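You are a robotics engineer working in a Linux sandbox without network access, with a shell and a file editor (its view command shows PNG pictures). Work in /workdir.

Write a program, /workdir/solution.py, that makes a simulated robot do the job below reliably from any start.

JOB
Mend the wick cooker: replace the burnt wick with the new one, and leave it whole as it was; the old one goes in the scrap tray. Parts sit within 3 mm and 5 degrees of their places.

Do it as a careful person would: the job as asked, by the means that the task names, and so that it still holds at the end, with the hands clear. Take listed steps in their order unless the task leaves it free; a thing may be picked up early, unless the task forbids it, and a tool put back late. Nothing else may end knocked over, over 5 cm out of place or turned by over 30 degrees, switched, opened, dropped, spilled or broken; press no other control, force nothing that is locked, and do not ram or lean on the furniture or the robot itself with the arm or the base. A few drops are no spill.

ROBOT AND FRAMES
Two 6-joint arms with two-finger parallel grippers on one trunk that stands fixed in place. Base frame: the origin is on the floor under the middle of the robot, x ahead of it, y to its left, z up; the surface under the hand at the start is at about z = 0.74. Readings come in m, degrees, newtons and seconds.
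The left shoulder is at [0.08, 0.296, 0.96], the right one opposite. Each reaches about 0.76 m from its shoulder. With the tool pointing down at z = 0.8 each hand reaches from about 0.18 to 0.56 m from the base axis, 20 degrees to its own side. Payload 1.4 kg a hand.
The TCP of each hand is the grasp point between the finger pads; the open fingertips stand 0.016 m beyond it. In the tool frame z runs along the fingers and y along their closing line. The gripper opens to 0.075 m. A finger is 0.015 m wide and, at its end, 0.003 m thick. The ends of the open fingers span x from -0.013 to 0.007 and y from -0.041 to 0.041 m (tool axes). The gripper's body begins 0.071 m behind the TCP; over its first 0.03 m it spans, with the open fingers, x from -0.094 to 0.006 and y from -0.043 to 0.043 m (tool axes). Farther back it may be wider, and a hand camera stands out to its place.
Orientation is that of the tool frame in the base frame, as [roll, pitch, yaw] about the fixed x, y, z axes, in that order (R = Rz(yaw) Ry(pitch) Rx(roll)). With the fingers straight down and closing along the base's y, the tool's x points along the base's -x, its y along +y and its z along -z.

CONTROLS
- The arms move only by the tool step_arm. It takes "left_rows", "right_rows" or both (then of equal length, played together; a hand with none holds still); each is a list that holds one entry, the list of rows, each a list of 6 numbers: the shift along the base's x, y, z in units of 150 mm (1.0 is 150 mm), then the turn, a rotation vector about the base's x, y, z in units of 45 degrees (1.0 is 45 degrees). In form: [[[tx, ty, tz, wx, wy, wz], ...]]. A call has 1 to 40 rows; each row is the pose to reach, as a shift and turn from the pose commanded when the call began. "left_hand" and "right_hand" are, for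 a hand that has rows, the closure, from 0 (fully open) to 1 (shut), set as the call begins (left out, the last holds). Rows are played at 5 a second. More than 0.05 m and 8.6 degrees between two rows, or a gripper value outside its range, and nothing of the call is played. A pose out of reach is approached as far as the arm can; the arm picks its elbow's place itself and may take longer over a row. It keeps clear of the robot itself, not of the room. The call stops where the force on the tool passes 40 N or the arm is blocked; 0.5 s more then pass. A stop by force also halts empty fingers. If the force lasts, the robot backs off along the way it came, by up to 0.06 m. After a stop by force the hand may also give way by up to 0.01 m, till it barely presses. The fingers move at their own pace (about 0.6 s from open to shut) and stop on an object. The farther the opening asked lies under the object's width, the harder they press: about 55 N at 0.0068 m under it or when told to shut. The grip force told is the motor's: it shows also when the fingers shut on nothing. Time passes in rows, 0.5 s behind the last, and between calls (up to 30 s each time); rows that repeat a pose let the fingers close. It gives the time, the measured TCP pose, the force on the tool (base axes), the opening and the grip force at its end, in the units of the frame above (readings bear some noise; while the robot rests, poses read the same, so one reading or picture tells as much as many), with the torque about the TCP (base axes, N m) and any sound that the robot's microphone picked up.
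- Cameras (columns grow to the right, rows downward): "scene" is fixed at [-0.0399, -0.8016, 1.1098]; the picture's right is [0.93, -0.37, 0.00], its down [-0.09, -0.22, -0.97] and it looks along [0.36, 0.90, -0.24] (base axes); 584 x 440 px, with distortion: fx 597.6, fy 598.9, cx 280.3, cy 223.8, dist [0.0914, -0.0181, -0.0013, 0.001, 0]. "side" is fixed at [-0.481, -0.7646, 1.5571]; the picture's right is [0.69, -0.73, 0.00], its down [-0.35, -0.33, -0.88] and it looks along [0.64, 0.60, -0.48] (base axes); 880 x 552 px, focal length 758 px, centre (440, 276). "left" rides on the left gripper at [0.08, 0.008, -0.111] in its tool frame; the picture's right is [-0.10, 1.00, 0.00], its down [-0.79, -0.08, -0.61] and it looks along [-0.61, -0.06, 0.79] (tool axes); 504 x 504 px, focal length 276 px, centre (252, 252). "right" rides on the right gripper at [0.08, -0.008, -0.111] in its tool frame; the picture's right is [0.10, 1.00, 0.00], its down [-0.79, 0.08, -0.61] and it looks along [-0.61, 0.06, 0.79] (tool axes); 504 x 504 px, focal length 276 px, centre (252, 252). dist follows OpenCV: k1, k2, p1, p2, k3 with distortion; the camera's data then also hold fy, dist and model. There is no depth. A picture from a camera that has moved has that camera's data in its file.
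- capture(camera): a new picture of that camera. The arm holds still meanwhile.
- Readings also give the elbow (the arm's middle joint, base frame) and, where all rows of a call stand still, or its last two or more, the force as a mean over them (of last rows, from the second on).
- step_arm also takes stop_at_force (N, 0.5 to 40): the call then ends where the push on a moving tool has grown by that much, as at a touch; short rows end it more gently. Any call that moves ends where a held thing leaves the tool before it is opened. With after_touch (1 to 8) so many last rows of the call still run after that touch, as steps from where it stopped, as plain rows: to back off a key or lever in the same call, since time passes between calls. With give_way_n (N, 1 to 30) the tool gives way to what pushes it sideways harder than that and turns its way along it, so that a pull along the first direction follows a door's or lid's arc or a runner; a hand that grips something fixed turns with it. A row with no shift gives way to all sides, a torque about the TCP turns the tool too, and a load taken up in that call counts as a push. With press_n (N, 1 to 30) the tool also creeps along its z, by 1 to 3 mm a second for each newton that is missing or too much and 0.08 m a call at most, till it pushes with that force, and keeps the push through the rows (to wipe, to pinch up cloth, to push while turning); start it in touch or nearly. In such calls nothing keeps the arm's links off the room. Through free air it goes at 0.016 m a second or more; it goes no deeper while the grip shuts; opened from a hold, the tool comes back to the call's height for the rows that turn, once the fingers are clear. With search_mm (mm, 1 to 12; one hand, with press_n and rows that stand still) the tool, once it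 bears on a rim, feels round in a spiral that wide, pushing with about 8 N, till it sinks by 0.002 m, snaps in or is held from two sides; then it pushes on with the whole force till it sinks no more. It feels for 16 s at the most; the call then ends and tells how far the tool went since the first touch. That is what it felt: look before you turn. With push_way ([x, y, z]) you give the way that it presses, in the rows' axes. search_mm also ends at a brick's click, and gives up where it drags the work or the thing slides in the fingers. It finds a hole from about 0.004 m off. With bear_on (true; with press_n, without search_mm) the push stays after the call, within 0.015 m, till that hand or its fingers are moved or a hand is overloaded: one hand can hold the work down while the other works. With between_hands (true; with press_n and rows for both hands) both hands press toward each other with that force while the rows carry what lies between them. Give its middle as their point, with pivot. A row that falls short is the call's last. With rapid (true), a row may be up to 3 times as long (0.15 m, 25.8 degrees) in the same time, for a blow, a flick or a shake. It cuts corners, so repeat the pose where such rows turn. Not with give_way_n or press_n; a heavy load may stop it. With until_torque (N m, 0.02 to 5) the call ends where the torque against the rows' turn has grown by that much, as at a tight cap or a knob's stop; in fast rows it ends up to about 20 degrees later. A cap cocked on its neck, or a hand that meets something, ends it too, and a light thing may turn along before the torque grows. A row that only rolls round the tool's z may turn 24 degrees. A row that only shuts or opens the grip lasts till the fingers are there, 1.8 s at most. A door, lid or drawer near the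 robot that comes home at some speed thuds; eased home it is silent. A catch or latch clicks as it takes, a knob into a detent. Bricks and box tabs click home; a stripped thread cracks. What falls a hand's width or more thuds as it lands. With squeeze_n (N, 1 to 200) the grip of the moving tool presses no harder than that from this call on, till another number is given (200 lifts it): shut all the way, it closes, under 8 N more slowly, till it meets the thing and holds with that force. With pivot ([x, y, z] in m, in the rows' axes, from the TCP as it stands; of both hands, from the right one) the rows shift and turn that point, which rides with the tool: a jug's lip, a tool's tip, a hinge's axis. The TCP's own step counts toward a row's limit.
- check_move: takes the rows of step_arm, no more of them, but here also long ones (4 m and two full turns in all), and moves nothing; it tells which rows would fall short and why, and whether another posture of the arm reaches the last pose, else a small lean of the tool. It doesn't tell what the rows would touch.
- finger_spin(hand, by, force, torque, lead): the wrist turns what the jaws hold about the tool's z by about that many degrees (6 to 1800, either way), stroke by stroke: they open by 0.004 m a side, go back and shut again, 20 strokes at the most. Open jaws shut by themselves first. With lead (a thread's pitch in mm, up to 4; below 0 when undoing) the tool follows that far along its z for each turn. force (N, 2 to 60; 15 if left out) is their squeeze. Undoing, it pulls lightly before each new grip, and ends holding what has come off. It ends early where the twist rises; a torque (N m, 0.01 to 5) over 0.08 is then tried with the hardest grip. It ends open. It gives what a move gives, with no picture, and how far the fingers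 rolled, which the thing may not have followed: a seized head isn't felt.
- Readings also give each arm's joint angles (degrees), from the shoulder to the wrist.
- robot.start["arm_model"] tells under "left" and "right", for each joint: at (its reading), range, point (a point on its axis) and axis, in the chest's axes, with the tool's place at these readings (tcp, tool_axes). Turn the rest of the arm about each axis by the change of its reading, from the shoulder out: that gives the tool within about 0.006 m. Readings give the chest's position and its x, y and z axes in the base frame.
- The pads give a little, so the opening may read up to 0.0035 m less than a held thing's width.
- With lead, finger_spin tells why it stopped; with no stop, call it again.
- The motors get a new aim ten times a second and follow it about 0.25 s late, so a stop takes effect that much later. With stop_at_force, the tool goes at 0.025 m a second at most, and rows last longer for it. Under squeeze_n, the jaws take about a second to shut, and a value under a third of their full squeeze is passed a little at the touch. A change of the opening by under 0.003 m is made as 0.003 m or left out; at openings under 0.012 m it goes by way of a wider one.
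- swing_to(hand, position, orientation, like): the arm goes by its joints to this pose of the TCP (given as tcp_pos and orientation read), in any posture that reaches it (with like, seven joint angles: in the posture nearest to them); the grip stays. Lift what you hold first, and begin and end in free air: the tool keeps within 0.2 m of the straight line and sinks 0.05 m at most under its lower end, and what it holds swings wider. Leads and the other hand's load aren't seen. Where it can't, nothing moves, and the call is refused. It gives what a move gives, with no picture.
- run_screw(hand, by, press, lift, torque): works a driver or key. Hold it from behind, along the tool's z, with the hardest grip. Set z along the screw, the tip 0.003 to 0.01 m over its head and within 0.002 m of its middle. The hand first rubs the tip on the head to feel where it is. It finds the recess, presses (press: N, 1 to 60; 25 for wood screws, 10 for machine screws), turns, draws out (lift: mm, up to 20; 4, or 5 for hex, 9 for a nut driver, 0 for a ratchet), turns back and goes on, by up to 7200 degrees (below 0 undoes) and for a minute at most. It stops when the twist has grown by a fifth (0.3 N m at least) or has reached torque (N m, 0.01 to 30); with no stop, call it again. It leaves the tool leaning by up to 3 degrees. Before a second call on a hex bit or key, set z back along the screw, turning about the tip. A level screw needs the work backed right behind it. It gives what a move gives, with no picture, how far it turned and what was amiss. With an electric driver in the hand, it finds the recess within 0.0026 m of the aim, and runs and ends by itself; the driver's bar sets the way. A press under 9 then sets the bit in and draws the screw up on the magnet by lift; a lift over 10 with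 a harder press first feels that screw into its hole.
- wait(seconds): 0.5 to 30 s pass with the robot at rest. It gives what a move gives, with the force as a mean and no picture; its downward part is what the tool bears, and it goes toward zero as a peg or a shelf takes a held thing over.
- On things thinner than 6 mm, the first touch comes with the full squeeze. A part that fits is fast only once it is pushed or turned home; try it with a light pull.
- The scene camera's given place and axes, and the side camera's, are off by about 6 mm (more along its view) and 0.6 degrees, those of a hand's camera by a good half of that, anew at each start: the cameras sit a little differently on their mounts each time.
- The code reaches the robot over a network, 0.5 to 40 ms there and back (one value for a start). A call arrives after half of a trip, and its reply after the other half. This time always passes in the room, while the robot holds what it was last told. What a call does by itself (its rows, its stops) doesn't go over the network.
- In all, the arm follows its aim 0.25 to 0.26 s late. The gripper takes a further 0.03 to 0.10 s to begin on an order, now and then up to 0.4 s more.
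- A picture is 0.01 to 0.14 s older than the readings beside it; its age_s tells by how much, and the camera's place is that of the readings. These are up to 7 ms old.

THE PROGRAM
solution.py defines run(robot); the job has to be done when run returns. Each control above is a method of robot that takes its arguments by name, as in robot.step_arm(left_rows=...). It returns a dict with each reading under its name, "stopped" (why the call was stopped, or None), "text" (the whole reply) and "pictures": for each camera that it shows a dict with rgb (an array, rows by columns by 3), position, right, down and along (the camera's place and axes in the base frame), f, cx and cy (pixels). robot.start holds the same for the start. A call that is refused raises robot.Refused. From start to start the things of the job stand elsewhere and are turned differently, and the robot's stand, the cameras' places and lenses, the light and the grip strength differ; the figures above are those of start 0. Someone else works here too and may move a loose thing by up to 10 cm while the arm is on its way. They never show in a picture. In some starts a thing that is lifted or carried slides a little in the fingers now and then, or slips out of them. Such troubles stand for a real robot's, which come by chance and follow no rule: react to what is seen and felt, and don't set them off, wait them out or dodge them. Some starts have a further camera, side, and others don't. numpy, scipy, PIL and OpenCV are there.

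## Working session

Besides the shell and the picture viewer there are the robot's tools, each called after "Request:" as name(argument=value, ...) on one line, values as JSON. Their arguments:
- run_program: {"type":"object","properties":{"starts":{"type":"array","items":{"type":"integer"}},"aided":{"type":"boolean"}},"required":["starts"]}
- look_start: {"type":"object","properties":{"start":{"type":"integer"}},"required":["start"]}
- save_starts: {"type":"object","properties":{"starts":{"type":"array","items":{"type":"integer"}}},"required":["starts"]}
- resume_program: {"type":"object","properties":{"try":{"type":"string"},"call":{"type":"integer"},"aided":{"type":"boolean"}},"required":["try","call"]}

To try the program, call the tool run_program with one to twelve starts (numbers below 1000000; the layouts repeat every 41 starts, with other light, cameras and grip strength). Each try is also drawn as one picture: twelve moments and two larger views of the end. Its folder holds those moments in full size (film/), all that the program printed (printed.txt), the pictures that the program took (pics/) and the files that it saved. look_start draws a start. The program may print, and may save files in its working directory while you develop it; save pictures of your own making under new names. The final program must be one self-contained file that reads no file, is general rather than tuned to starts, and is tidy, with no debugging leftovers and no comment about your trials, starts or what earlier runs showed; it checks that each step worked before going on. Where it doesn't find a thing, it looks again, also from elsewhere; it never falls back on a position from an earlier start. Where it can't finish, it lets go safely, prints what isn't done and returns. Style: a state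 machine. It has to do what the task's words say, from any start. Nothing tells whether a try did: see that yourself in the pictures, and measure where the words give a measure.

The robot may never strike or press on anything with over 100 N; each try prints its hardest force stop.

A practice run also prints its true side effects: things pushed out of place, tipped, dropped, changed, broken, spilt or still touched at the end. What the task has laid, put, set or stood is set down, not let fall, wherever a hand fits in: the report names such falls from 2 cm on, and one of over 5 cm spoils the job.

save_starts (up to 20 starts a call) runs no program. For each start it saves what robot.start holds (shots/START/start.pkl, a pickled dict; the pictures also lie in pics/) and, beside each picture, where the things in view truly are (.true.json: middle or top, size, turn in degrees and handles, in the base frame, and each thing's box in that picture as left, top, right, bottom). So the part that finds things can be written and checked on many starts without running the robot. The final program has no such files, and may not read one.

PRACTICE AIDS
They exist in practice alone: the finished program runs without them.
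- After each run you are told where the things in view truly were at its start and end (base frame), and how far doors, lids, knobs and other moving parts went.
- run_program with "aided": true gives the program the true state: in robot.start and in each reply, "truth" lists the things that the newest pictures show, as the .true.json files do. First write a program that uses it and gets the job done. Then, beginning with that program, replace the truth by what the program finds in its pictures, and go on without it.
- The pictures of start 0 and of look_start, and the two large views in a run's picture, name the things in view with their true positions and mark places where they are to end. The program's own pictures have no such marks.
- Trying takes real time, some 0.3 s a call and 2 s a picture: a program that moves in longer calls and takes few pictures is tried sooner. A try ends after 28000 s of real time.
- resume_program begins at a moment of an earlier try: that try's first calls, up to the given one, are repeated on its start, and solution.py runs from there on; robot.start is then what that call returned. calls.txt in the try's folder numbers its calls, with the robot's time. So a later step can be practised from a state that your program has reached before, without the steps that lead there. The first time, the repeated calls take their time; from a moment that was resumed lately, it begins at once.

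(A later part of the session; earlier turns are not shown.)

```bash
cd /workdir && cat src/60_plan.py
```

```text
# ---------------------------------------------------------------- planning

Goal = collections.namedtuple("Goal", "cost parent place pitch")    # pitch: 0 upright, 90 lying, None just as placed
Plan = collections.namedtuple("Plan", "cost arm grasp parent place")

LEANS = (20, 25, 15, 30, 10, 35, 40, 45, 50)
SWINGS = (0, 20, -20, 40, -40, 60, -60, 80, -80)
HOVER = 0.055           # the hand waits this far above a grasp
MARGIN = 0.018          # the room kept when crossing
HEADROOM = 0.026        # the room kept under a load
CRUISE = TABLE + 0.21   # the empty hand crosses the table no lower


class Planner:
    """Chooses arms, grasps, spots and ways that are within reach and clear of everything known."""

    def __init__(self, scene, arms):
        self.scene, self.arms = scene, arms
        self.camera, self.trunk = camera_shape(), trunk_shape()

    def clearance(self, tool, opening, load=None, ignore=None):
        movers = [(hand_shape(round(opening, 3)), tool), (self.camera, tool)]
        if load:
            movers.append((load.shape, tool @ load.local))
        fixed = [(thing.shape, thing.place) for thing in self.scene.standing() if thing is not ignore]
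        return min(min(apply(place, shape.cloud)[:, 2].min() - TABLE - 0.003,
                       *(gap(shape, place, *other) for other in fixed + [(self.trunk, np.eye(4))]))
                   for shape, place in movers)

    # ---- grasps and spots

    def effort(self, arm, part, place, grasp, on_cooker):
        """The cost of pinching the part at this place and of rising from there; infinite where it can't be done."""
        tool, rise = place @ grasp, max(HOVER, part.clear - part.seat) + 0.005 if on_cooker else HOVER
        low = arm.joints(tool) if arm.distance_to(tool[:3, 3]) < 0.7 else None
        high = None if low is None else arm.joints(shifted(tool, rise * UP), low)
        if high is None:
            return np.inf
        elbow = np.degrees(min(low[2], high[2]))
        way = [shifted(tool, z * UP) for z in (0, 0.01, rise / 2, rise)]
        rooms = [self.clearance(step, part.opening, ignore=part) for step in way]
        if elbow < 36 or min(rooms) < 0.003 or any(gap(hand_shape(part.opening), step, part.shape, place) < 0 for step in way):
            return np.inf
        cost = (max(55 - elbow, 0) / 14) ** 2 + (max(0.016 - min(rooms[1:]), 0) / 0.006) ** 2
        if on_cooker and part is not self.scene.support:
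            behind = heading_of(tool) + 180 - turn_of(self.scene.cooker.place)
            cost += max(1 - min(abs(wrap(behind - leg)) for leg in LEG_ANGLES) / 30, 0)
        return cost

    @staticmethod
    def slant(tool):
        """The cost of the hand's attitude: it works best leaning a little forward and closing level."""
        lean, roll = lean_of(tool), 90 - angle_between(tool[:3, 1], UP)
        if not -52 < lean < 72 or abs(roll) > 55:
            return np.inf
        return max(((lean - 20) / 10) ** 2 * (lean > 20), (20 - lean) / 10) / 2 + (roll / 12) ** 2

    def grasps(self, arm, part):
        """Ways to pinch the part, each with its cost."""
        if part.parent is arm:
            return [(0.0, inverse(part.local))]
        ahead = arm.heading_to(part.place[:3, 3])
        if part is self.scene.support:
            ways = [(bar + back, along) for bar in BAR_ANGLES for back, along in ((0, 0.022), (180, -0.026))]
        elif part.tipped:
            ways = [(bearing(part.place[2, :3]) + turn, 0.0) for turn in range(0, 360, 15)]
        else:
            ways = [(ahead - turn_of(part.place) + swing, 0.0) for swing in SWINGS]
        grasps = []
        for (heading, along), lean in itertools.product(ways, range(-180, 180, 5) if part.tipped else LEANS):
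            grasp = part.grasp(heading, lean, along)
            tool = part.place @ grasp
            swing = wrap(heading_of(tool) - ahead)
            if abs(swing) < (125 if part.tipped else 79):
                failures = sum(np.abs(difference(tool, failed) / spread(0.015, 0.015, 12, 15)).max() < 1
                               for failed in part.failed_grasps)
                grasps.append((self.slant(tool) + (swing / 35) ** 2 + 2 * failures ** 3, grasp))
        return [(cost, grasp) for cost, grasp in grasps if cost < np.inf]

    def placings(self, arm, part, grasp, goal):
        """The ways to put the part at the goal with this grasp, each with its cost."""
        rest = goal.place
        if goal.pitch:
            lying = rot(np.radians(goal.pitch) * unit(grasp[:3, 1] * [1, 1, 0]))
            rest = pose(rest[:3, 3] + part.radius * UP - lying[:, 2] * part.top / 2, lying)
        cost = goal.cost + self.slant(rest @ grasp)
        ahead = wrap(arm.heading_to(goal.place[:3, 3]) - heading_of(rest @ grasp))
        if cost == np.inf:
            return []
        if goal.pitch is None:
            return [(cost + (ahead / 35) ** 2, rest)]
        return [(cost + (swing / 35) ** 2, goal.place @ pose(rotation=rot_z(ahead + swing)) @ inverse(goal.place) @ rest)
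                for swing in (SWINGS[-2:] if goal.pitch else SWINGS)]

    def choose(self, part, goals):
        """The cheapest way for one arm to bring the part to one of the goals, or None."""
        efforts, best = {}, None

        def effort(arm, place, grasp, parent):
            key = arm.side, ((place @ grasp).round(3) + 0.0).tobytes(), (place[:3, 2].round(2) + 0.0).tobytes()
            if key not in efforts:
                efforts[key] = self.effort(arm, part, place, grasp, parent is self.scene.cooker)
            return efforts[key]

        arms = [part.parent] if isinstance(part.parent, Arm) else self.arms
        for first, arm, grasp in sorted(((cost, arm, grasp) for arm in arms for cost, grasp in self.grasps(arm, part)),
                                        key=lambda option: option[0]):
            options = sorted(((cost, goal.parent, place) for goal in goals(arm)
                              for cost, place in self.placings(arm, part, grasp, goal)), key=lambda option: option[0])
            for k, (cost, parent, place) in enumerate(options):
                if k == 0 and part.parent is not arm and (best is None or first + cost < best.cost):
                    first += effort(arm, part.place, grasp, part.parent)
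                if first + cost >= (best.cost if best else np.inf):
                    break
                cost += first + effort(arm, place, grasp, parent)
                if cost < (best.cost if best else np.inf):
                    best = Plan(cost, arm, grasp, parent, place)
        return best

    def plan(self, part, home, in_stages=True):
        """How to bring the part to its home or, with none, aside; where home is out of easy reach, a stage toward it."""
        if home is None:
            return self.choose(part, self.table_spots(part)) or self.lay_across(part)
        goals = self.tray_spots() if home is self.scene.tray else self.seats(part)
        plan = self.choose(part, lambda arm: goals)
        if plan is None or in_stages and plan.cost > 4.5:
            stage = self.choose(part, self.table_spots(part, home.place[:3, 3]))
            onward = stage and np.linalg.norm((stage.place - part.place)[:2, 3]) > 0.05
            if stage and (plan is None or onward and stage.cost + 2 < plan.cost):
                return stage
        return plan

    def lay_across(self, part):
        """How to lay a tipped part where the next grasp can stand it up: in the open, across the arm's reach."""
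        if part.tipped and part is not self.scene.support:
            return self.choose(part, self.table_spots(part, pitches=(90, -90), wanted=0.12))
        return None

    def seats(self, part):
        """The part's place on the cooker, turned as it was if at all possible."""
        cooker = self.scene.cooker
        return [Goal(12.0 * (turn > 0), cooker, cooker.place @ pose(part.seat * UP, rot_z(turn)), None if part.period else 0)
                for turn in range(0, 360, part.period or 360)]

    def tray_spots(self):
        tray = self.scene.tray
        return [Goal((x / 0.02) ** 2 + (y / 0.01) ** 2, tray, tray.place @ pose([x, y, TRAY_FLOOR]), 0)
                for x in (-0.025, 0, 0.025) for y in (-0.01, 0, 0.01)]

    def table_spots(self, part, onward=None, pitches=(0,), wanted=0.05):
        """Free spots of the table: out of the way, or handy for bringing the part on to the given point."""
        scene = self.scene
        points = scene.table.points[::3, ::3].reshape(-1, 3)
        room = scene.table.room()[::3, ::3].ravel() + 0.008
        for thing in scene.standing():
            if thing is not part:
                room = np.minimum(room, np.linalg.norm((points - thing.place[:3, 3])[:, :2], axis=1) - thing.radius)
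        points, room = points[room > part.radius + 0.018], room[room > part.radius + 0.018] - part.radius

        def away(centre):
            return np.linalg.norm((points - centre)[:, :2], axis=1)

        def strain(distance):
            return (np.maximum(distance - 0.49, 0) / 0.05) ** 2 + (np.maximum(0.33 - distance, 0) / 0.04) ** 2

        cost = (2.5 * np.maximum(1 - room / wanted, 0)) ** 2 + away(part.place[:3, 3]) / 0.15
        for spot in part.failed_spots:
            cost += 4 * (away(spot) < 0.06)
        if onward is None:
            for thing in (scene.tray, scene.fresh):
                if thing.known and thing.parent is None and thing is not part:
                    cost += (np.maximum(0.22 + part.radius - away(thing.place[:3, 3]), 0) / 0.05) ** 2
        else:
            cost += np.min([strain(np.maximum(away(arm.chain.points[0]), arm.distance_to(onward) + 0.03))
                            for arm in self.arms], axis=0)

        @functools.cache
        def goals(arm):
            total = cost + strain(away(arm.chain.points[0]))
            spots = best_apart([(-total[k], pose(points[k])) for k in np.argsort(total)[:150]], 8, 0.035)
            return [Goal(total[away(spot[:3, 3]).argmin()], None, spot, pitch) for spot in spots for pitch in pitches]

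        return goals

    # ---- ways

    def outlook(self, arm, point, swing=0):
        """A pose of the tool from which its camera has the point well in view, or None."""
        heading = arm.heading_to(point) + swing
        for lean, distance in itertools.product((10, 20, 30, 0, 40), (0.3, 0.36, 0.42, 0.48)):
            turn = tool_rotation(heading, lean)
            eye = point - distance * tool_rotation(heading, lean + 20)[:, 2]
            tool = pose(eye - turn @ arm.mount[:3, 3], turn)
            fits = tool[2, 3] > CRUISE and arm.distance_to(tool[:3, 3]) > 0.2 and arm.joints(tool) is not None
            if fits and self.clearance(tool, arm.opening, arm.load) > 0.025:
                return tool
        return None

    def outlooks(self, point):
        """Arms and poses from which to look at the point, the nearer arm first."""
        looks = ((arm, self.outlook(arm, point, swing)) for swing in (0, 45, -45)
                 for arm in sorted(self.arms, key=lambda arm: arm.distance_to(point)))
        return ((arm, tool) for arm, tool in looks if tool is not None)

    def raised(self, arm, tool, height, near):
        """Joint angles for the pose lifted to the height; drawn in or, if empty, righted as far as reach demands."""
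        inward, turn = -polar(1, arm.heading_to(tool[:3, 3])), righting(tool)
        shares = (0,) if arm.load or np.linalg.norm(turn) < 0.1 else (0, 0.5, 1)
        for pull, share in itertools.product(np.arange(0, 0.25, 0.02), shares):
            q = arm.joints(nudged(tool, np.r_[max(height - tool[2, 3], 0) * UP + pull * inward, share * turn]), near)
            if q is not None:
                return q
        return None

    def way_out(self, arm):
        """Joint angles that work the load up and free of what it leant on, step by step to where it has most room."""
        path, tool = [arm.q], arm.place
        while len(path) < 20 and self.clearance(tool, arm.opening, arm.load) < MARGIN + 0.004:
            options = []
            for shift, share in itertools.product([np.zeros(3), *ring_points(0.005, 0, 6)], (0, 1)):
                step = nudged(tool, np.r_[shift + 0.008 * UP, share * 0.07 * unit(righting(tool))])
                q = arm.joints(step, path[-1])
                if q is not None:
                    options.append((self.clearance(step, arm.opening, arm.load) - 0.0005 * shift.any(), q, step))
            if not options:
                break
            _, q, tool = max(options, key=lambda option: option[0])
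            path.append(q)
        return path[1:]

    def route(self, arm, target):
        """A safe way to the pose, as joint angles for a rise, a crossing and a descent; or None."""
        end = arm.joints(target)
        if end is None:
            return None
        ends = [min(self.clearance(tool, arm.opening, arm.load) - 0.003, MARGIN) for tool in (arm.place, target)]
        for margin in (MARGIN, MARGIN / 2):

            def safe(q):
                tool = arm.chain.forward(q)[0]
                needed = min(margin, *(room + 0.3 * np.linalg.norm((tool - stop)[:2, 3])
                                       for room, stop in zip(ends, (arm.place, target))))
                return self.clearance(tool, arm.opening, arm.load) >= needed

            for crossing in self.low_crossings(arm, target, safe) if arm.load else self.high_crossings(arm, target, end):
                pace = 0.015 if arm.load else 0.03
                legs = [arm.line(arm.chain.forward(crossing[0])[0], pace), crossing, arm.line(target, pace, crossing[-1])]
                if all(leg and all(map(safe, leg)) for leg in legs):
                    starts = [arm.q, crossing[0], crossing[-1]]
                    return [leg for leg, start in zip(legs, starts) if np.abs(leg[-1] - start).max() > 0.003]
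        return None

    def high_crossings(self, arm, target, end):
        """Level ways for the empty hand, the lowest first."""
        lowest = min(arm.place[2, 3], target[2, 3])
        if np.linalg.norm((target - arm.place)[:2, 3]) > 0.06:
            lowest = max(lowest, CRUISE)
        for height in np.arange(lowest, max(lowest, 1.04) + 0.001, 0.01):
            a, b = self.raised(arm, arm.place, height, arm.q), self.raised(arm, target, height, end)
            if a is not None and b is not None:
                yield list(np.linspace(a, b, 2 + int(np.abs(b - a).max() / 0.075)))

    def skyline(self, load):
        """For each cell of the table, how high the load's underside has to be when it passes there."""
        scene = self.scene
        heights = np.where(scene.table.room([load, *scene.standing()]) < load.radius / 2, 0.16, 0.035)
        for thing in scene.standing():
            reach = load.radius + (0.014 if scene.cooker in thing.lineage() else 0.04)
            heights = np.maximum(heights, scene.table.tops(thing, reach) + HEADROOM)
        return heights

    def low_crossings(self, arm, target, safe):
        """Ways, straight or round one corner, that keep the load close over what lies under it; the lowest first.

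        A load that has to be righted turns on the way, before it or after it."""
        load, skyline = arm.load, self.skyline(arm.load)
        start, end = load.place, target @ load.local
        a, b, turn = start[:3, 3], end[:3, 3], difference(end, start)[3:]

        def track(corner):
            marks = np.cumsum([0, np.linalg.norm((corner - a)[:2]), np.linalg.norm((b - corner)[:2])]) + [0, 1e-6, 2e-6]
            steps = np.linspace(0, marks[-1], 2 + int(max(marks[-1], 0.15 * np.linalg.norm(turn)) / 0.012))
            points = np.transpose([np.interp(steps, marks, values) for values in zip(a, corner, b)])
            points[:, 2] = TABLE + skyline[self.scene.table.cells(points)]
            return points

        def exposure(points):
            points = np.vstack([a, points, b])
            return np.linalg.norm(np.diff(points, axis=0), axis=1) @ ((points[1:, 2] + points[:-1, 2]) / 2 - TABLE + 0.04)

        straight = track((a + b) / 2)
        corners = table_grid(0.025, (a + b) / 2, np.linalg.norm(b - a) / 2 + 0.08)
        bent = best_apart([(-exposure(track(corner)), pose(corner)) for corner in corners
                           if 0.26 < arm.distance_to(corner) < max(0.52, arm.distance_to(a), arm.distance_to(b))], 5, 0.04)
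        tracks = sorted([straight, *(track(corner[:3, 3]) for corner in bent)], key=exposure)
        timings = [(0, 1), (1, 1), (0, 0)] if np.linalg.norm(turn[:2]) > 0.2 else [(0, 1)]
        for points, (first, last) in itertools.product(tracks, timings):
            turns = [rot(share * turn) @ start[:3, :3] for share in np.linspace(first, last, len(points))]
            crossing = self.skim(arm, points, turns, safe)
            if crossing:
                yield crossing

    def skim(self, arm, points, turns, safe):
        """Joint angles that take the load's underside along the points, or as much higher as the hand needs; or None."""
        tools, heights, q = [], [], arm.q
        for point, turn in zip(points, turns):
            tools.append(pose(point - (arm.load.shape.cloud @ turn[2]).min() * UP, turn) @ inverse(arm.load.local))
            for height in tools[-1][2, 3] + np.arange(0, 0.15, 0.01):
                q = self.raised(arm, tools[-1], height, q)
                if q is None:
                    return None
                if safe(q):
                    break
            heights.append(height)
        path = []
        for tool, height in zip(tools, maximum_filter1d(heights, 3)):
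            q = self.raised(arm, tool, height, path[-1] if path else arm.q)
            leg = q is not None and (arm.line(arm.chain.forward(q)[0], 0.015, path[-1]) if path else [q])
            if not leg:
                return None
            path += leg
        return path
```

```bash
cd /workdir && cat src/70_skills.py src/80_job.py
```

```text
# ---------------------------------------------------------------- handling

class Hands:
    """Looking, picking, setting down and seating, each checked by a picture."""

    def __init__(self, robot):
        self.arms = [Arm(robot, "left"), Arm(robot, "right")]
        self.scene = Scene()
        self.planner = Planner(self.scene, self.arms)

    # ---- getting about

    def travel(self, arm, target):
        legs = self.planner.route(arm, target)
        if legs is None:
            raise Trouble(f"the {arm.side} hand has no clear way")
        for leg in legs:
            arm.follow(leg)
            end = arm.chain.forward(leg[-1])[0]
            for _ in range(3):
                if leg is not legs[-1] and arm.miss(end, COARSE) > 1.5:
                    arm.move(end)

    def adjust(self, arm, target):
        """Goes to a pose that a picture has just corrected: straight if it is close by, else by a planned way."""
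        if arm.miss(target, COARSE) > 4:
            self.travel(arm, target)
        elif arm.miss(target, COARSE) > 0.5:
            arm.move(target)

    @staticmethod
    def lookout(arm, inward):
        """A high pose near the shoulder, turned toward the other arm by so many degrees."""
        heading = inward if arm.side == "right" else -inward
        return pose([*(arm.chain.points[0] + polar(0.26, heading))[:2], 1.03], tool_rotation(heading, 12))

    def rest(self, arm):
        target = self.lookout(arm, -45)
        if np.linalg.norm((target - arm.place)[:3, 3]) > 0.04:
            self.travel(arm, target)

    def make_way_for(self, arm):
        for other in self.arms:
            if other is not arm:
                self.rest(other)

    def look_from(self, arm, tool):
        self.make_way_for(arm)
        self.travel(arm, tool)
        return self.scene.look(arm)

    # ---- seeing

    def measure(self, arm, thing, view=None):
        """Measures a thing and what carries it from where the hand is. True if a part in the hand showed as well."""
        scene, view = self.scene, view or self.scene.look(arm)
        load_seen = arm.load is not None and self.check_load(arm, view)
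        base, free = thing.lineage()[-1], scene.freedoms(thing)
        if not scene.refit(view, free):
            lost = thing if thing is not base and scene.refit(view, scene.freedoms(base)) else base
            if lost is base or not scene.refit(view, free):
                lost.lose()
                scene.find(view, lost, 0.12)
                raise Trouble(f"the {lost.name} isn't where it was")
        scene.table.add(view, scene.cooker)
        return load_seen

    def check_load(self, arm, view=None):
        """Makes sure that the fingers hold their part, and measures how it lies there. True if it showed."""
        if not arm.load.fills(arm.opening):
            raise Trouble(f"the {arm.load.name} isn't between the fingers")
        return self.scene.refit_load(view or self.scene.look(arm))

    def search(self, thing):
        """Looks for a thing, first about where it was last seen and then all over the table."""
        near = () if thing.last_seen is None else self.planner.outlooks(np.r_[thing.last_seen[:2, 3], TABLE + 0.04])
        far = ((arm, self.lookout(arm, inward)) for arm in self.arms for inward in (-20, 10, 35, 60))
        for looks, radius in ((itertools.islice(near, 4), 0.2), (far, 0.9)):
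            for arm, tool in looks:
                if self.planner.route(arm, tool) is not None and self.scene.find(self.look_from(arm, tool), thing, radius):
                    return
        raise Trouble(f"the {thing.name} can't be found")

    # ---- taking and leaving

    def pick(self, arm, part, grasp):
        planned = part.place

        def tool_at(height):
            tool = part.place @ grasp
            return shifted(tool, height * unit(UP - tool[2, 1] * tool[:3, 1]))

        self.make_way_for(arm)
        self.travel(arm, tool_at(HOVER))
        arm.grip(part.opening)
        self.measure(arm, part)
        if np.abs(difference(part.place, planned) / spread(0.03, 0.015, 7, 12)).max() > 1:
            raise Trouble(f"the {part.name} has been moved")
        for height, tolerance in ((part.top - part.pad + 0.018, COARSE * 0.75), (0.0, FINE)):
            arm.move(tool_at(height), 0.008)
            for _ in range(3):
                arm.settle(tool_at(height), tolerance)
                self.measure(arm, part)
                if arm.miss(tool_at(height), tolerance) < 1.6:
                    break
            if arm.miss(tool_at(height), COARSE) > 1.3:
                raise Trouble(f"the fingers don't get around the {part.name}")
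        arm.grip(0, part.force, rows=8)
        on_cooker = part.parent is self.scene.cooker
        part.put(part.place, arm)
        arm.load, part.fallen = part, False
        self.check_load(arm)
        self.lift(arm, part, on_cooker)

    def lift(self, arm, part, on_cooker):
        """Draws the held part off the cooker along its axis, straightened if need be, or lifts it off its bed."""
        cooker = self.scene.cooker
        local = inverse(cooker.place) @ part.place
        on_axis = on_cooker and np.linalg.norm(local[:2, 3]) < 0.02 and tilt_of(local) < 30
        if on_axis:
            begin = cooker.place @ pose(local[2, 3] * UP, rot_z(turn_of(local)))
            rise = max(part.clear - local[2, 3], 0.02)
        else:
            begin, rise = part.place, 0.035
        arm.move(shifted(begin, 0.01 * UP) @ inverse(part.local), 0.004)
        for _ in range(3):
            arm.move(shifted(begin, rise * UP) @ inverse(part.local), 0.005)
            if not self.check_load(arm):
                raise Trouble(f"the {part.name} doesn't show in the hand")
            if part.place[2, 3] > begin[2, 3] + rise - 0.01:
                break
        path = not on_axis and self.planner.way_out(arm)
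        if path:
            arm.follow(path)
            self.check_load(arm)

    def lower(self, arm, tool):
        """Lowers the load to the pose and on till the arm lags behind, as it does when the load is borne."""
        for depth in np.arange(0.004, 0.037, 0.004):
            target = shifted(tool, -depth * UP)
            arm.move(target, 0.004)
            if arm.place[2, 3] - target[2, 3] > 0.0055:
                return True
        return False

    def release(self, arm, parent):
        part, tool = arm.load, arm.place
        arm.load = None
        part.put(part.place, parent)
        arm.grip(part.opening, part.force)
        arm.move(shifted(tool, HOVER * UP), 0.008)

    def set_down(self, arm, parent, place):
        """Stands the held part on the table or in the tray."""
        part, local = arm.load, place if parent is None else inverse(parent.place) @ place

        def tool_at(height):
            return shifted(local if parent is None else parent.place @ local, height * UP) @ inverse(part.local)

        hover = 0.035 if parent is None else TRAY_SIZE[2] + HEADROOM
        self.travel(arm, tool_at(hover))
        if parent is None:
            self.check_load(arm)
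        else:
            self.measure(arm, parent)
        self.adjust(arm, tool_at(hover))
        arm.move(tool_at(0.012), 0.006)
        borne = self.lower(arm, tool_at(0))
        if not borne or self.check_load(arm) and arm.place[2, 3] > tool_at(0.012)[2, 3]:
            raise Trouble(f"the {part.name} can't stand there")
        self.release(arm, parent)
        part.local = pose([*part.local[:2, 3], local[2, 3]], local[:3, :3])
        part.fallen = part.tipped
        self.measure(arm, part)

    def seat(self, arm, place):
        """Lines the held part up over its seat by the camera, eases it in and lowers it home."""
        part, cooker = arm.load, self.scene.cooker
        turn = turn_of(inverse(cooker.place) @ place)

        def tool_at(height):
            return cooker.place @ pose(height * UP, rot_z(turn)) @ inverse(part.local)

        def offset():
            return inverse(cooker.place) @ part.place

        def measure():
            if not self.measure(arm, cooker):
                raise Trouble(f"the {part.name} doesn't show in the hand")

        def line_up(height, tolerance):
            for _ in range(5):
                arm.settle(tool_at(height), tolerance, part.local[:3, 3])
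                measure()
                if arm.miss(tool_at(height), tolerance, part.local[:3, 3]) < 1.5:
                    return

        self.travel(arm, tool_at(part.clear))
        measure()
        self.adjust(arm, tool_at(part.clear))
        if part.clear - part.entry > 0.04:
            line_up(part.clear - 0.01, FINE)
        arm.move(tool_at(part.entry + 0.01), 0.006)
        measure()
        turn = turn if part.period else turn_of(offset())
        line_up(part.entry + 0.005, FINEST)
        for _ in range(14):
            height, foot = offset()[2, 3], part.local[:3, 3]
            if height < part.entry - 0.005:
                break
            if arm.miss(tool_at(height), FINEST, foot) < 2 or not arm.steer(tool_at(height), FINEST, foot):
                arm.pulse(arm.chain.solve(tool_at(height - 0.003), arm.q)[0] - arm.q)
        measure()
        if offset()[2, 3] > part.entry - 0.003:
            raise Trouble(f"the {part.name} doesn't enter its seat")
        for extra in (0.002, 0.005, 0.009):
            arm.move(tool_at(part.seat - extra), 0.004)
            measure()
            if offset()[2, 3] < part.seat + 0.0012:
                break
        if offset()[2, 3] > part.seat + 0.004:
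            raise Trouble(f"the {part.name} doesn't go home")
        self.release(arm, cooker)
        part.local = pose(part.seat * UP, rot_z(turn_of(part.local)))
        self.measure(arm, part)

    def recover(self, arm):
        """After a trouble: finds out what the hand holds, takes it up a little and looks for what it has lost."""
        part, lost = arm.load, None
        if part:
            arm.grip(0, part.force, rows=8)
            if part.fills(arm.opening):
                self.check_load(arm)
            else:
                arm.load, lost, part.fallen = None, part, True
                part.lose()
                arm.grip(part.opening)
        low = part.place[2, 3] < TABLE + part.clear if arm.load else arm.place[2, 3] < CRUISE
        path = low and arm.line(shifted(arm.place, 0.04 * UP), 0.006)
        if path:
            arm.follow(path)
        if lost:
            self.scene.find(self.scene.look(arm), lost, 0.12)


# ---------------------------------------------------------------- the job

class Job:
    """The state machine. Each state does one step, checks it and names the next state."""

    def __init__(self, robot):
        self.robot = robot
        self.hands = Hands(robot)
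        self.scene, self.planner = self.hands.scene, self.hands.planner
        self.limits = {self.find: 6, self.take: 12, self.set_down: 10, self.fit: 8, self.decide: 40, self.recover: 20}
        self.visits = collections.Counter()
        self.restart = self.prepare
        self.part = self.plan = None
        self.tries_with_grasp = 0

    def run(self):
        state = self.prepare
        while state:
            self.visits[state, self.part] += 1
            if self.visits[state, self.part] > self.limits.get(state, 4):
                state = self.give_up
            try:
                state = state()
            except (Trouble, self.robot.Refused) as trouble:
                print(f"{state.__name__}: {trouble}")
                state = self.recover

    def attempt(self):
        return contextlib.suppress(Trouble, self.robot.Refused)

    def prepare(self):
        """Takes both arms aside and finds where each camera sits on its hand."""
        for arm in self.hands.arms:
            mounts = [self.scene.measure_mount(self.scene.look(arm))]
            self.hands.rest(arm)
            mounts.append(self.scene.measure_mount(self.scene.look(arm)))
            arm.mount = max(mounts, key=lambda mount: mount[0])[1]
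        self.restart = self.survey
        return self.survey

    def survey(self):
        """Finds the cooker, the tray, the new wick and the free table, and calibrates both arms on them."""
        hands, scene = self.hands, self.scene
        for arm, turns in zip(hands.arms, ((20, 55, -15), (40, 5))):
            arm.grip(0.01)
            for inward in turns:
                view = hands.look_from(arm, hands.lookout(arm, inward))
                scene.calibrate(view)
                for thing in (scene.cooker, scene.tray, scene.fresh):
                    if not thing.known:
                        scene.find(view, thing)
                if scene.cooker.known:
                    scene.table.add(view, scene.cooker)
        self.restart = self.decide
        return self.decide

    def next_move(self):
        """The part to move next and where it goes (None: aside on the table); no part if all are home."""
        scene = self.scene
        order = [scene.burnt, scene.fresh, scene.chimney, scene.support]
        part = next((part for part in order if not scene.is_home(part)), None)
        if part is None:
            return None, None
        in_hand = [other for other in order if isinstance(other.parent, Arm)]
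        in_the_way = [other for other in order[:order.index(part):-1] if other.parent is scene.cooker]
        needs_cooker = scene.cooker in (part.parent, scene.home(part))
        tipped = [other for other in order[::-1] if other.tipped and not scene.is_home(other)]
        first = (in_hand + tipped + in_the_way * needs_cooker + [part])[0]
        needs_new_grasp = first.tipped or in_hand and self.tries_with_grasp >= 3
        return first, scene.home(part) if first is part and not needs_new_grasp else None

    def decide(self):
        """Chooses the next step from where things are now."""
        if not all(thing.known for thing in self.scene.things):
            return self.find
        self.part, home = self.next_move()
        if self.part is None:
            return self.inspect
        self.plan = self.planner.plan(self.part, home, in_stages=self.visits[self.set_down, self.part] < 4)
        if self.plan is None:
            return self.reconsider
        if self.part.parent is not self.plan.arm:
            return self.take
        return self.fit if self.plan.parent is self.scene.cooker else self.set_down

    def reconsider(self):
        """No grasp reaches the part: scrap that lies in the tray may stay there, anything else is sought anew."""
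        part = self.part
        if part is self.scene.burnt and part.parent is self.scene.tray:
            part.fallen = False
            return self.decide
        if not isinstance(part.parent, Arm):
            part.lose()
        raise Trouble(f"there is no way to move the {part.name}")

    def find(self):
        self.hands.search(next(thing for thing in self.scene.things if not thing.known))
        return self.decide

    def take(self):
        self.tries_with_grasp = 0
        self.part.failed_grasps.append(self.part.place @ self.plan.grasp)
        self.hands.pick(self.plan.arm, self.part, self.plan.grasp)
        self.part.failed_grasps.clear()
        return self.decide

    def set_down(self):
        self.part.failed_spots.append(self.plan.place[:3, 3])
        self.hands.set_down(self.plan.arm, self.plan.parent, self.plan.place)
        self.part.failed_spots.pop()
        return self.decide

    def fit(self):
        self.tries_with_grasp += 1
        self.hands.seat(self.plan.arm, self.plan.place)
        return self.decide

    def recover(self):
        for arm in self.hands.arms:
            with self.attempt():
                self.hands.recover(arm)
        return self.restart

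    def inspect(self):
        """A last look at the cooker and at the tray."""
        scene = self.scene
        for parts in ((scene.support, scene.chimney), (scene.burnt,)):
            for arm, tool in itertools.islice(self.planner.outlooks(parts[0].place[:3, 3]), 1):
                view = self.hands.look_from(arm, tool)
                for part in parts:
                    self.hands.measure(arm, part, view)
        return self.withdraw if all(map(scene.is_home, scene.parts)) else self.decide

    def withdraw(self):
        for arm in self.hands.arms:
            self.hands.rest(arm)
        print("The cooker has its new wick and is whole again; the burnt wick is in the scrap tray.")

    def give_up(self):
        """Sets down what is held, takes the hands away and tells what is left to do."""
        hands, scene = self.hands, self.scene
        for arm in hands.arms:
            with self.attempt():
                plan = arm.load and self.planner.plan(arm.load, None)
                if plan:
                    hands.set_down(arm, None, plan.place)
            with self.attempt():
                if arm.load:
                    any(hands.lower(arm, arm.place) for _ in range(12))
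                    hands.release(arm, scene.bearer(arm.load, arm.load.place))
            with self.attempt():
                hands.rest(arm)
        left = [f"the {part.name} isn't in its place" for part in scene.parts if not scene.is_home(part)]
        if scene.burnt.parent is scene.cooker:
            left.append("the cooker still has its burnt wick")
        print("Not done:", "; ".join(left) or "the last check")


def run(robot):
    Job(robot).run()
```

```bash
cd /workdir && cat lib.py t18.py dry.py t20.py sub.py ev.sh; ls runs
```

```text
import glob,pickle,json,time,sys
for _f in sorted(glob.glob('/workdir/src/*.py')): exec(compile(open(_f).read(),_f,'exec'))
from mont import montage,crop
np.set_printoptions(suppress=True,precision=2,linewidth=180)
K=np.repeat([1e3,57.3],3)
class Fake:
    def __init__(s,n): s.start=pickle.load(open(f'/workdir/shots/{n}/start.pkl','rb'))
    def capture(s,camera): return s.start
def truth(s):
    T={}
    for f in glob.glob(f'/workdir/shots/{s}/pics/*.true.json'):
        for t in json.load(open(f))['things']: T[t['name']]=t
    return T
def draw(view,s=1,g=.7,col=((0,255,255),(255,0,255),(255,255,0),(0,255,0),(255,128,0),(0,0,255))):
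    im=(255*(view.rgb[:,:,::-1]/255.)**g).astype(np.uint8); im=cv2.resize(im,None,fx=s,fy=s,interpolation=cv2.INTER_CUBIC)
    for k,t in enumerate(view.things):
        if not t.known: continue
        for p in view.outline(t)[1]: cv2.circle(im,tuple(np.round(((p+.5)*s-.5)*16).astype(int)),10,col[k%6],-1,cv2.LINE_AA,4)
    return im
from PIL import Image
class Rep:
    """Rebuilds scene and arms of a recorded run at look k."""
    def __init__(s,run):
        s.dir=glob.glob(f'/workdir/runs/{run}*')[0]; s.rec=pickle.load(open(s.dir+'/rec.pkl','rb')); s.start=s.rec['start']
        s.hands=Hands(s); s.scene=s.hands.scene; s.planner=s.hands.planner; s.scene.table.bare=s.rec['bare']
        s.pics=sorted(glob.glob(s.dir+'/pics/*.png'))
    def at(s,k,after=True):
        for j in range(k+1):
            v=s.rec['views'][j]; arm=s.hands.arms[v['side']=='right']
            arm.reading,arm.doubt,arm.mount,arm.opening=v['reading'],v['doubt'],v['mount'],v['opening']
            off,snap=v['after'] if (after or j<k) and 'after' in v and j>3 else (v['offsets'],v['things'])
            arm.calibrate(off)
        names={t.name:t for t in s.scene.things}; names.update({'arm_left':s.hands.arms[0],'arm_right':s.hands.arms[1],None:None})
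        for n,p,l in snap:
            if n in names: names[n].parent,names[n].local=names[p],l
        for t in s.scene.things: t.last_seen=v.get('last',{}).get(t.name); t.fallen=t.name in v.get('fallen',())
        for a in s.hands.arms: a.load=next((p for p in s.scene.parts if p.parent is a),None)
        s.arm=arm; s.v=v
        return arm
    def file(s,k):
        v=s.rec['views'][k]
        return [p for p in s.pics if not p.split('/')[-1].startswith('000_')][k]
    def view(s,k,after=True):
        arm=s.at(k,after); v=s.v
        return View(dict(rgb=np.array(Image.open(s.file(k))),f=v['focal'],cx=v['centre'][0]+.5,cy=v['centre'][1]+.5),arm,s.scene.things)
from lib import *
# t18.py run:part:k,k ...   finds the lost part in recorded views
ims=[];lab=[]
for a in sys.argv[1:]:
    run,name,ks=a.split(':'); r=Rep(run); part=getattr(r.scene,name)
    ks=list(map(int,ks.split(',')))
    last=None
    for k in range(ks[0],-1,-1):
        r.at(k,False)
        if part.known: last=part.place; break
    for k in ks:
        v=r.view(k,False); part.parent,part.local=None,None; part.fallen=True; part.last_seen=r.v.get('last',{}).get(part.name,last)
        t=time.time(); ok=r.scene.find(v,part,.2)
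        print(run,k,ok,f'{time.time()-t:.0f}s',*((f'q{v.match(part):.2f}',part.place[:3,3]*1e3,f'tilt{tilt_of(part.place):.0f} ov{r.scene.overlap(part,part.place)*1e3:.0f}',getattr(part.parent,'name',None)) if ok else ()),flush=True)
        ims.append(draw(v,2,.55)); lab.append(f'{run[9:]} {k}')
montage(ims,'v/a.png',min(4,len(ims)),min(1680//min(4,len(ims)),600),lab)
# offline dry run of the state machine: ideal arms and eyes. dry.py seed0 seed1 [mode]
from sim import *
import io,contextlib
LOG=[]
def follow(a,path):
    for q in path:
        if a.load:
            P=a.chain.forward(q)[0]@a.load.local; sc=SC[0]; b=sc.bearer(a.load,P)
            low=apply(P,a.load.shape.cloud)[:,2].min()-TABLE
            floor=TRAY_FLOOR if b is sc.tray else a.load.seat if b is sc.cooker and np.linalg.norm((P-sc.cooker.place)[:2,3])<.004 else 0
            if low<floor-.0005 and low<apply(a.load.place,a.load.shape.cloud)[:,2].min()-TABLE: return
        setq(a,q)
Arm.follow=follow
Arm.pulse=lambda a,ch:follow(a,[a.q+ch])
def grip(a,o,force=200,rows=5): a.opening=o if o>0 else (a.load or JOB[0].part).width
Arm.grip=grip
Scene.look=lambda s,a:None
Scene.refit=lambda s,v,f:True
Scene.refit_load=lambda s,v:True
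TableMap.add=lambda *a:None
def search(h,t):
    t.put(t.last_seen,h.scene.bearer(t,t.last_seen))
Hands.search=search
op=Planner.plan
def plan(pl,part,home,**k):
    t=time.time(); p=op(pl,part,home,**k)
    if p is None: LOG.append(f'{part.name[:3]}:NONE')
    else:
        T=(part.place if part.parent is not p.arm else p.place)@p.grasp
        LOG.append(f"{part.name[:3]}{'<' if part.parent is not p.arm else '>'}{p.arm.side[0]}"+(f"{getattr(p.parent,'name','tab')[:3]}" if part.parent is p.arm else '')+(f"(l{lean_of(T):.0f},t{tilt_of(p.place):.0f},c{p.cost:.0f})" if part.fallen or part.tipped or p.cost>6 else '')+('' if time.time()-t<15 else f'[{time.time()-t:.0f}s]'))
    return p
Planner.plan=plan
SC=[None];JOB=[None]
def job(s):
    h=setup(s); R=Fake(s); R.Refused=KeyError; j=Job(R); j.hands,j.scene,j.planner=h,h.scene,h.planner
    SC[0]=h.scene; JOB[0]=j; j.prepare=j.decide; j.restart=j.decide
    for a in h.arms: h.rest(a)
    return j
def go(j):
    out=io.StringIO()
    with contextlib.redirect_stdout(out): j.run()
    return [l[:70] for l in out.getvalue().splitlines() if not l.startswith('The cooker has')]
def case(seed,name=None,tilt=90):
    LOG.clear(); j=job(seed%41); sc=j.scene; rng=np.random.default_rng(seed); what=''
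    if name:
        part=getattr(sc,name); seq=[sc.support,sc.chimney,sc.burnt]
        for p in seq[:min(3,[*seq,sc.fresh].index(part))]:
            pl=op(j.planner,p,sc.tray if p is sc.burnt else None); p.put(pl.place,pl.parent)
        part.parent,part.local=None,None
        for _ in range(1000):
            r=part.rests([float(tilt)]); r=r[rng.integers(len(r))]
            spot=sc.cooker.place[:3,3]+polar(rng.uniform(.1,.25),rng.uniform(0,360)); P=shifted(r,spot)
            if sc.table.bare[sc.table.cells(spot)] and sc.table.room()[sc.table.cells(spot)]>.03 and all(gap(part.shape,P,o.shape,o.place)>.002 for o in sc.standing()) and sc.bearer(part,P) is None: break
        part.put(P,None); part.fallen=True; LOG.clear()
        what=f'at{np.round(spot[:2]*1e3).astype(int)} axis{wrap(bearing(P[:3,2])-min(j.hands.arms,key=lambda a:a.distance_to(spot)).heading_to(spot)):.0f} gap{min(gap(part.shape,P,o.shape,o.place) for o in sc.standing() if o is not part)*1e3:.0f}'
    return j,what
if __name__=='__main__':
  for seed in eval(sys.argv[1]):
    t0=time.time(); j,what=case(seed,*sys.argv[2:]); sc=j.scene
    msg=go(j); ok=all(map(sc.is_home,sc.parts))
    print(seed,'OK' if ok else 'FAIL',f'{time.time()-t0:.0f}s',what,' '.join([l for l,_ in itertools.groupby(LOG) if '(' in l or 'NONE' in l][:8]),len(LOG),dict(collections.Counter(m[:42] for m in msg if 'Not done' not in m)) or '',flush=True)
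from dry import *
# dry continuation from a recorded look: t20.py run k
for a in sys.argv[1:]:
    run,k,*name=a.split(':'); r=Rep(run); k=int(k); LOG.clear(); t0=time.time()
    if name:
        import lib; part=getattr(r.scene,name[0]); r.at(k-1); last=r.v['last'][part.name] if not part.known else part.place
        v=r.view(k,False); part.parent,part.local=None,None; part.fallen=True; part.last_seen=last; r.scene.find(v,part,.2)
    else: r.at(k)
    r.Refused=KeyError; j=Job(r); j.hands,j.scene,j.planner=r.hands,r.scene,r.planner
    for arm in r.hands.arms: arm.mount=arm.mount if arm.mount is not None else r.hands.arms[0].mount
    SC[0]=r.scene; JOB[0]=j; j.prepare=j.restart=j.decide
    ow=Planner.way_out
    def wo(s,arm):
        p=ow(s,arm)
        if p: LOG.append('(out '+' '.join(f'{s.clearance(arm.chain.forward(q)[0],arm.opening,arm.load)*1e3:.0f}' for q in [arm.q]+p)+')')
        return p
    Planner.way_out=wo
    msg=go(j); Planner.way_out=ow
    print(a,all(map(r.scene.is_home,r.scene.parts)),f'{time.time()-t0:.0f}s',' '.join([l for l,_ in itertools.groupby(LOG) if '(' in l or 'NONE' in l][:8]),len(LOG),dict(collections.Counter(m[:42] for m in msg)))
def sub(f,a,b):
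    f='/workdir/src/'+f if not f.startswith('/') else f
    s=open(f).read(); assert s.count(a)==1,(f,a,s.count(a)); open(f,'w').write(s.replace(a,b))
#!/bin/sh
# ev.sh run from to : condensed events
awk -v a=$2 -v b=$3 '{n=substr($1,2)+0; if(n>=a&&n<=b)print}' runs/$1*/log.txt | grep -v "follow\|settle\|pulse\|TEXT\|== recover\|fit cooker q[^|]*$" | sed -E 's/ off \[.*//; s/^\[([0-9]*) [0-9]*s\]/\1/; s/ d\[[^]]*\]//g; s/fit cooker[^|]*\|/fit/; s/\.[0-9]([] ])/\1/g; s/ +/ /g' | awk '/LOOK/{if(l)print l; l=$0; next} /fit/&&l{sub(/^[0-9]+ /,""); l=l " :" $0; next} {if(l)print l; l=""; print} END{if(l)print l}' | cut -c1-${4:-170}
004_start0
005_start4
005_start8
006_start8
007_start8
008_start8
009_start8
010_start43
010_start44
010_start54
010_start62
011_start44
012_start103
012_start125
012_start136
012_start85
013_start124
013_start132
013_start147
013_start162
013_start166
013_start177
014_start212
014_start215
014_start216
014_start217
014_start221
014_start227
014_start228
014_start231
014_start232
014_start234
014_start235
014_start238
015_start246
015_start250
015_start251
015_start252
015_start254
015_start260
016_start246
016_start250
016_start251
016_start252
016_start254
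016_start260
017_start261
017_start263
017_start264
017_start265
017_start266
017_start271
017_start274
017_start277
```

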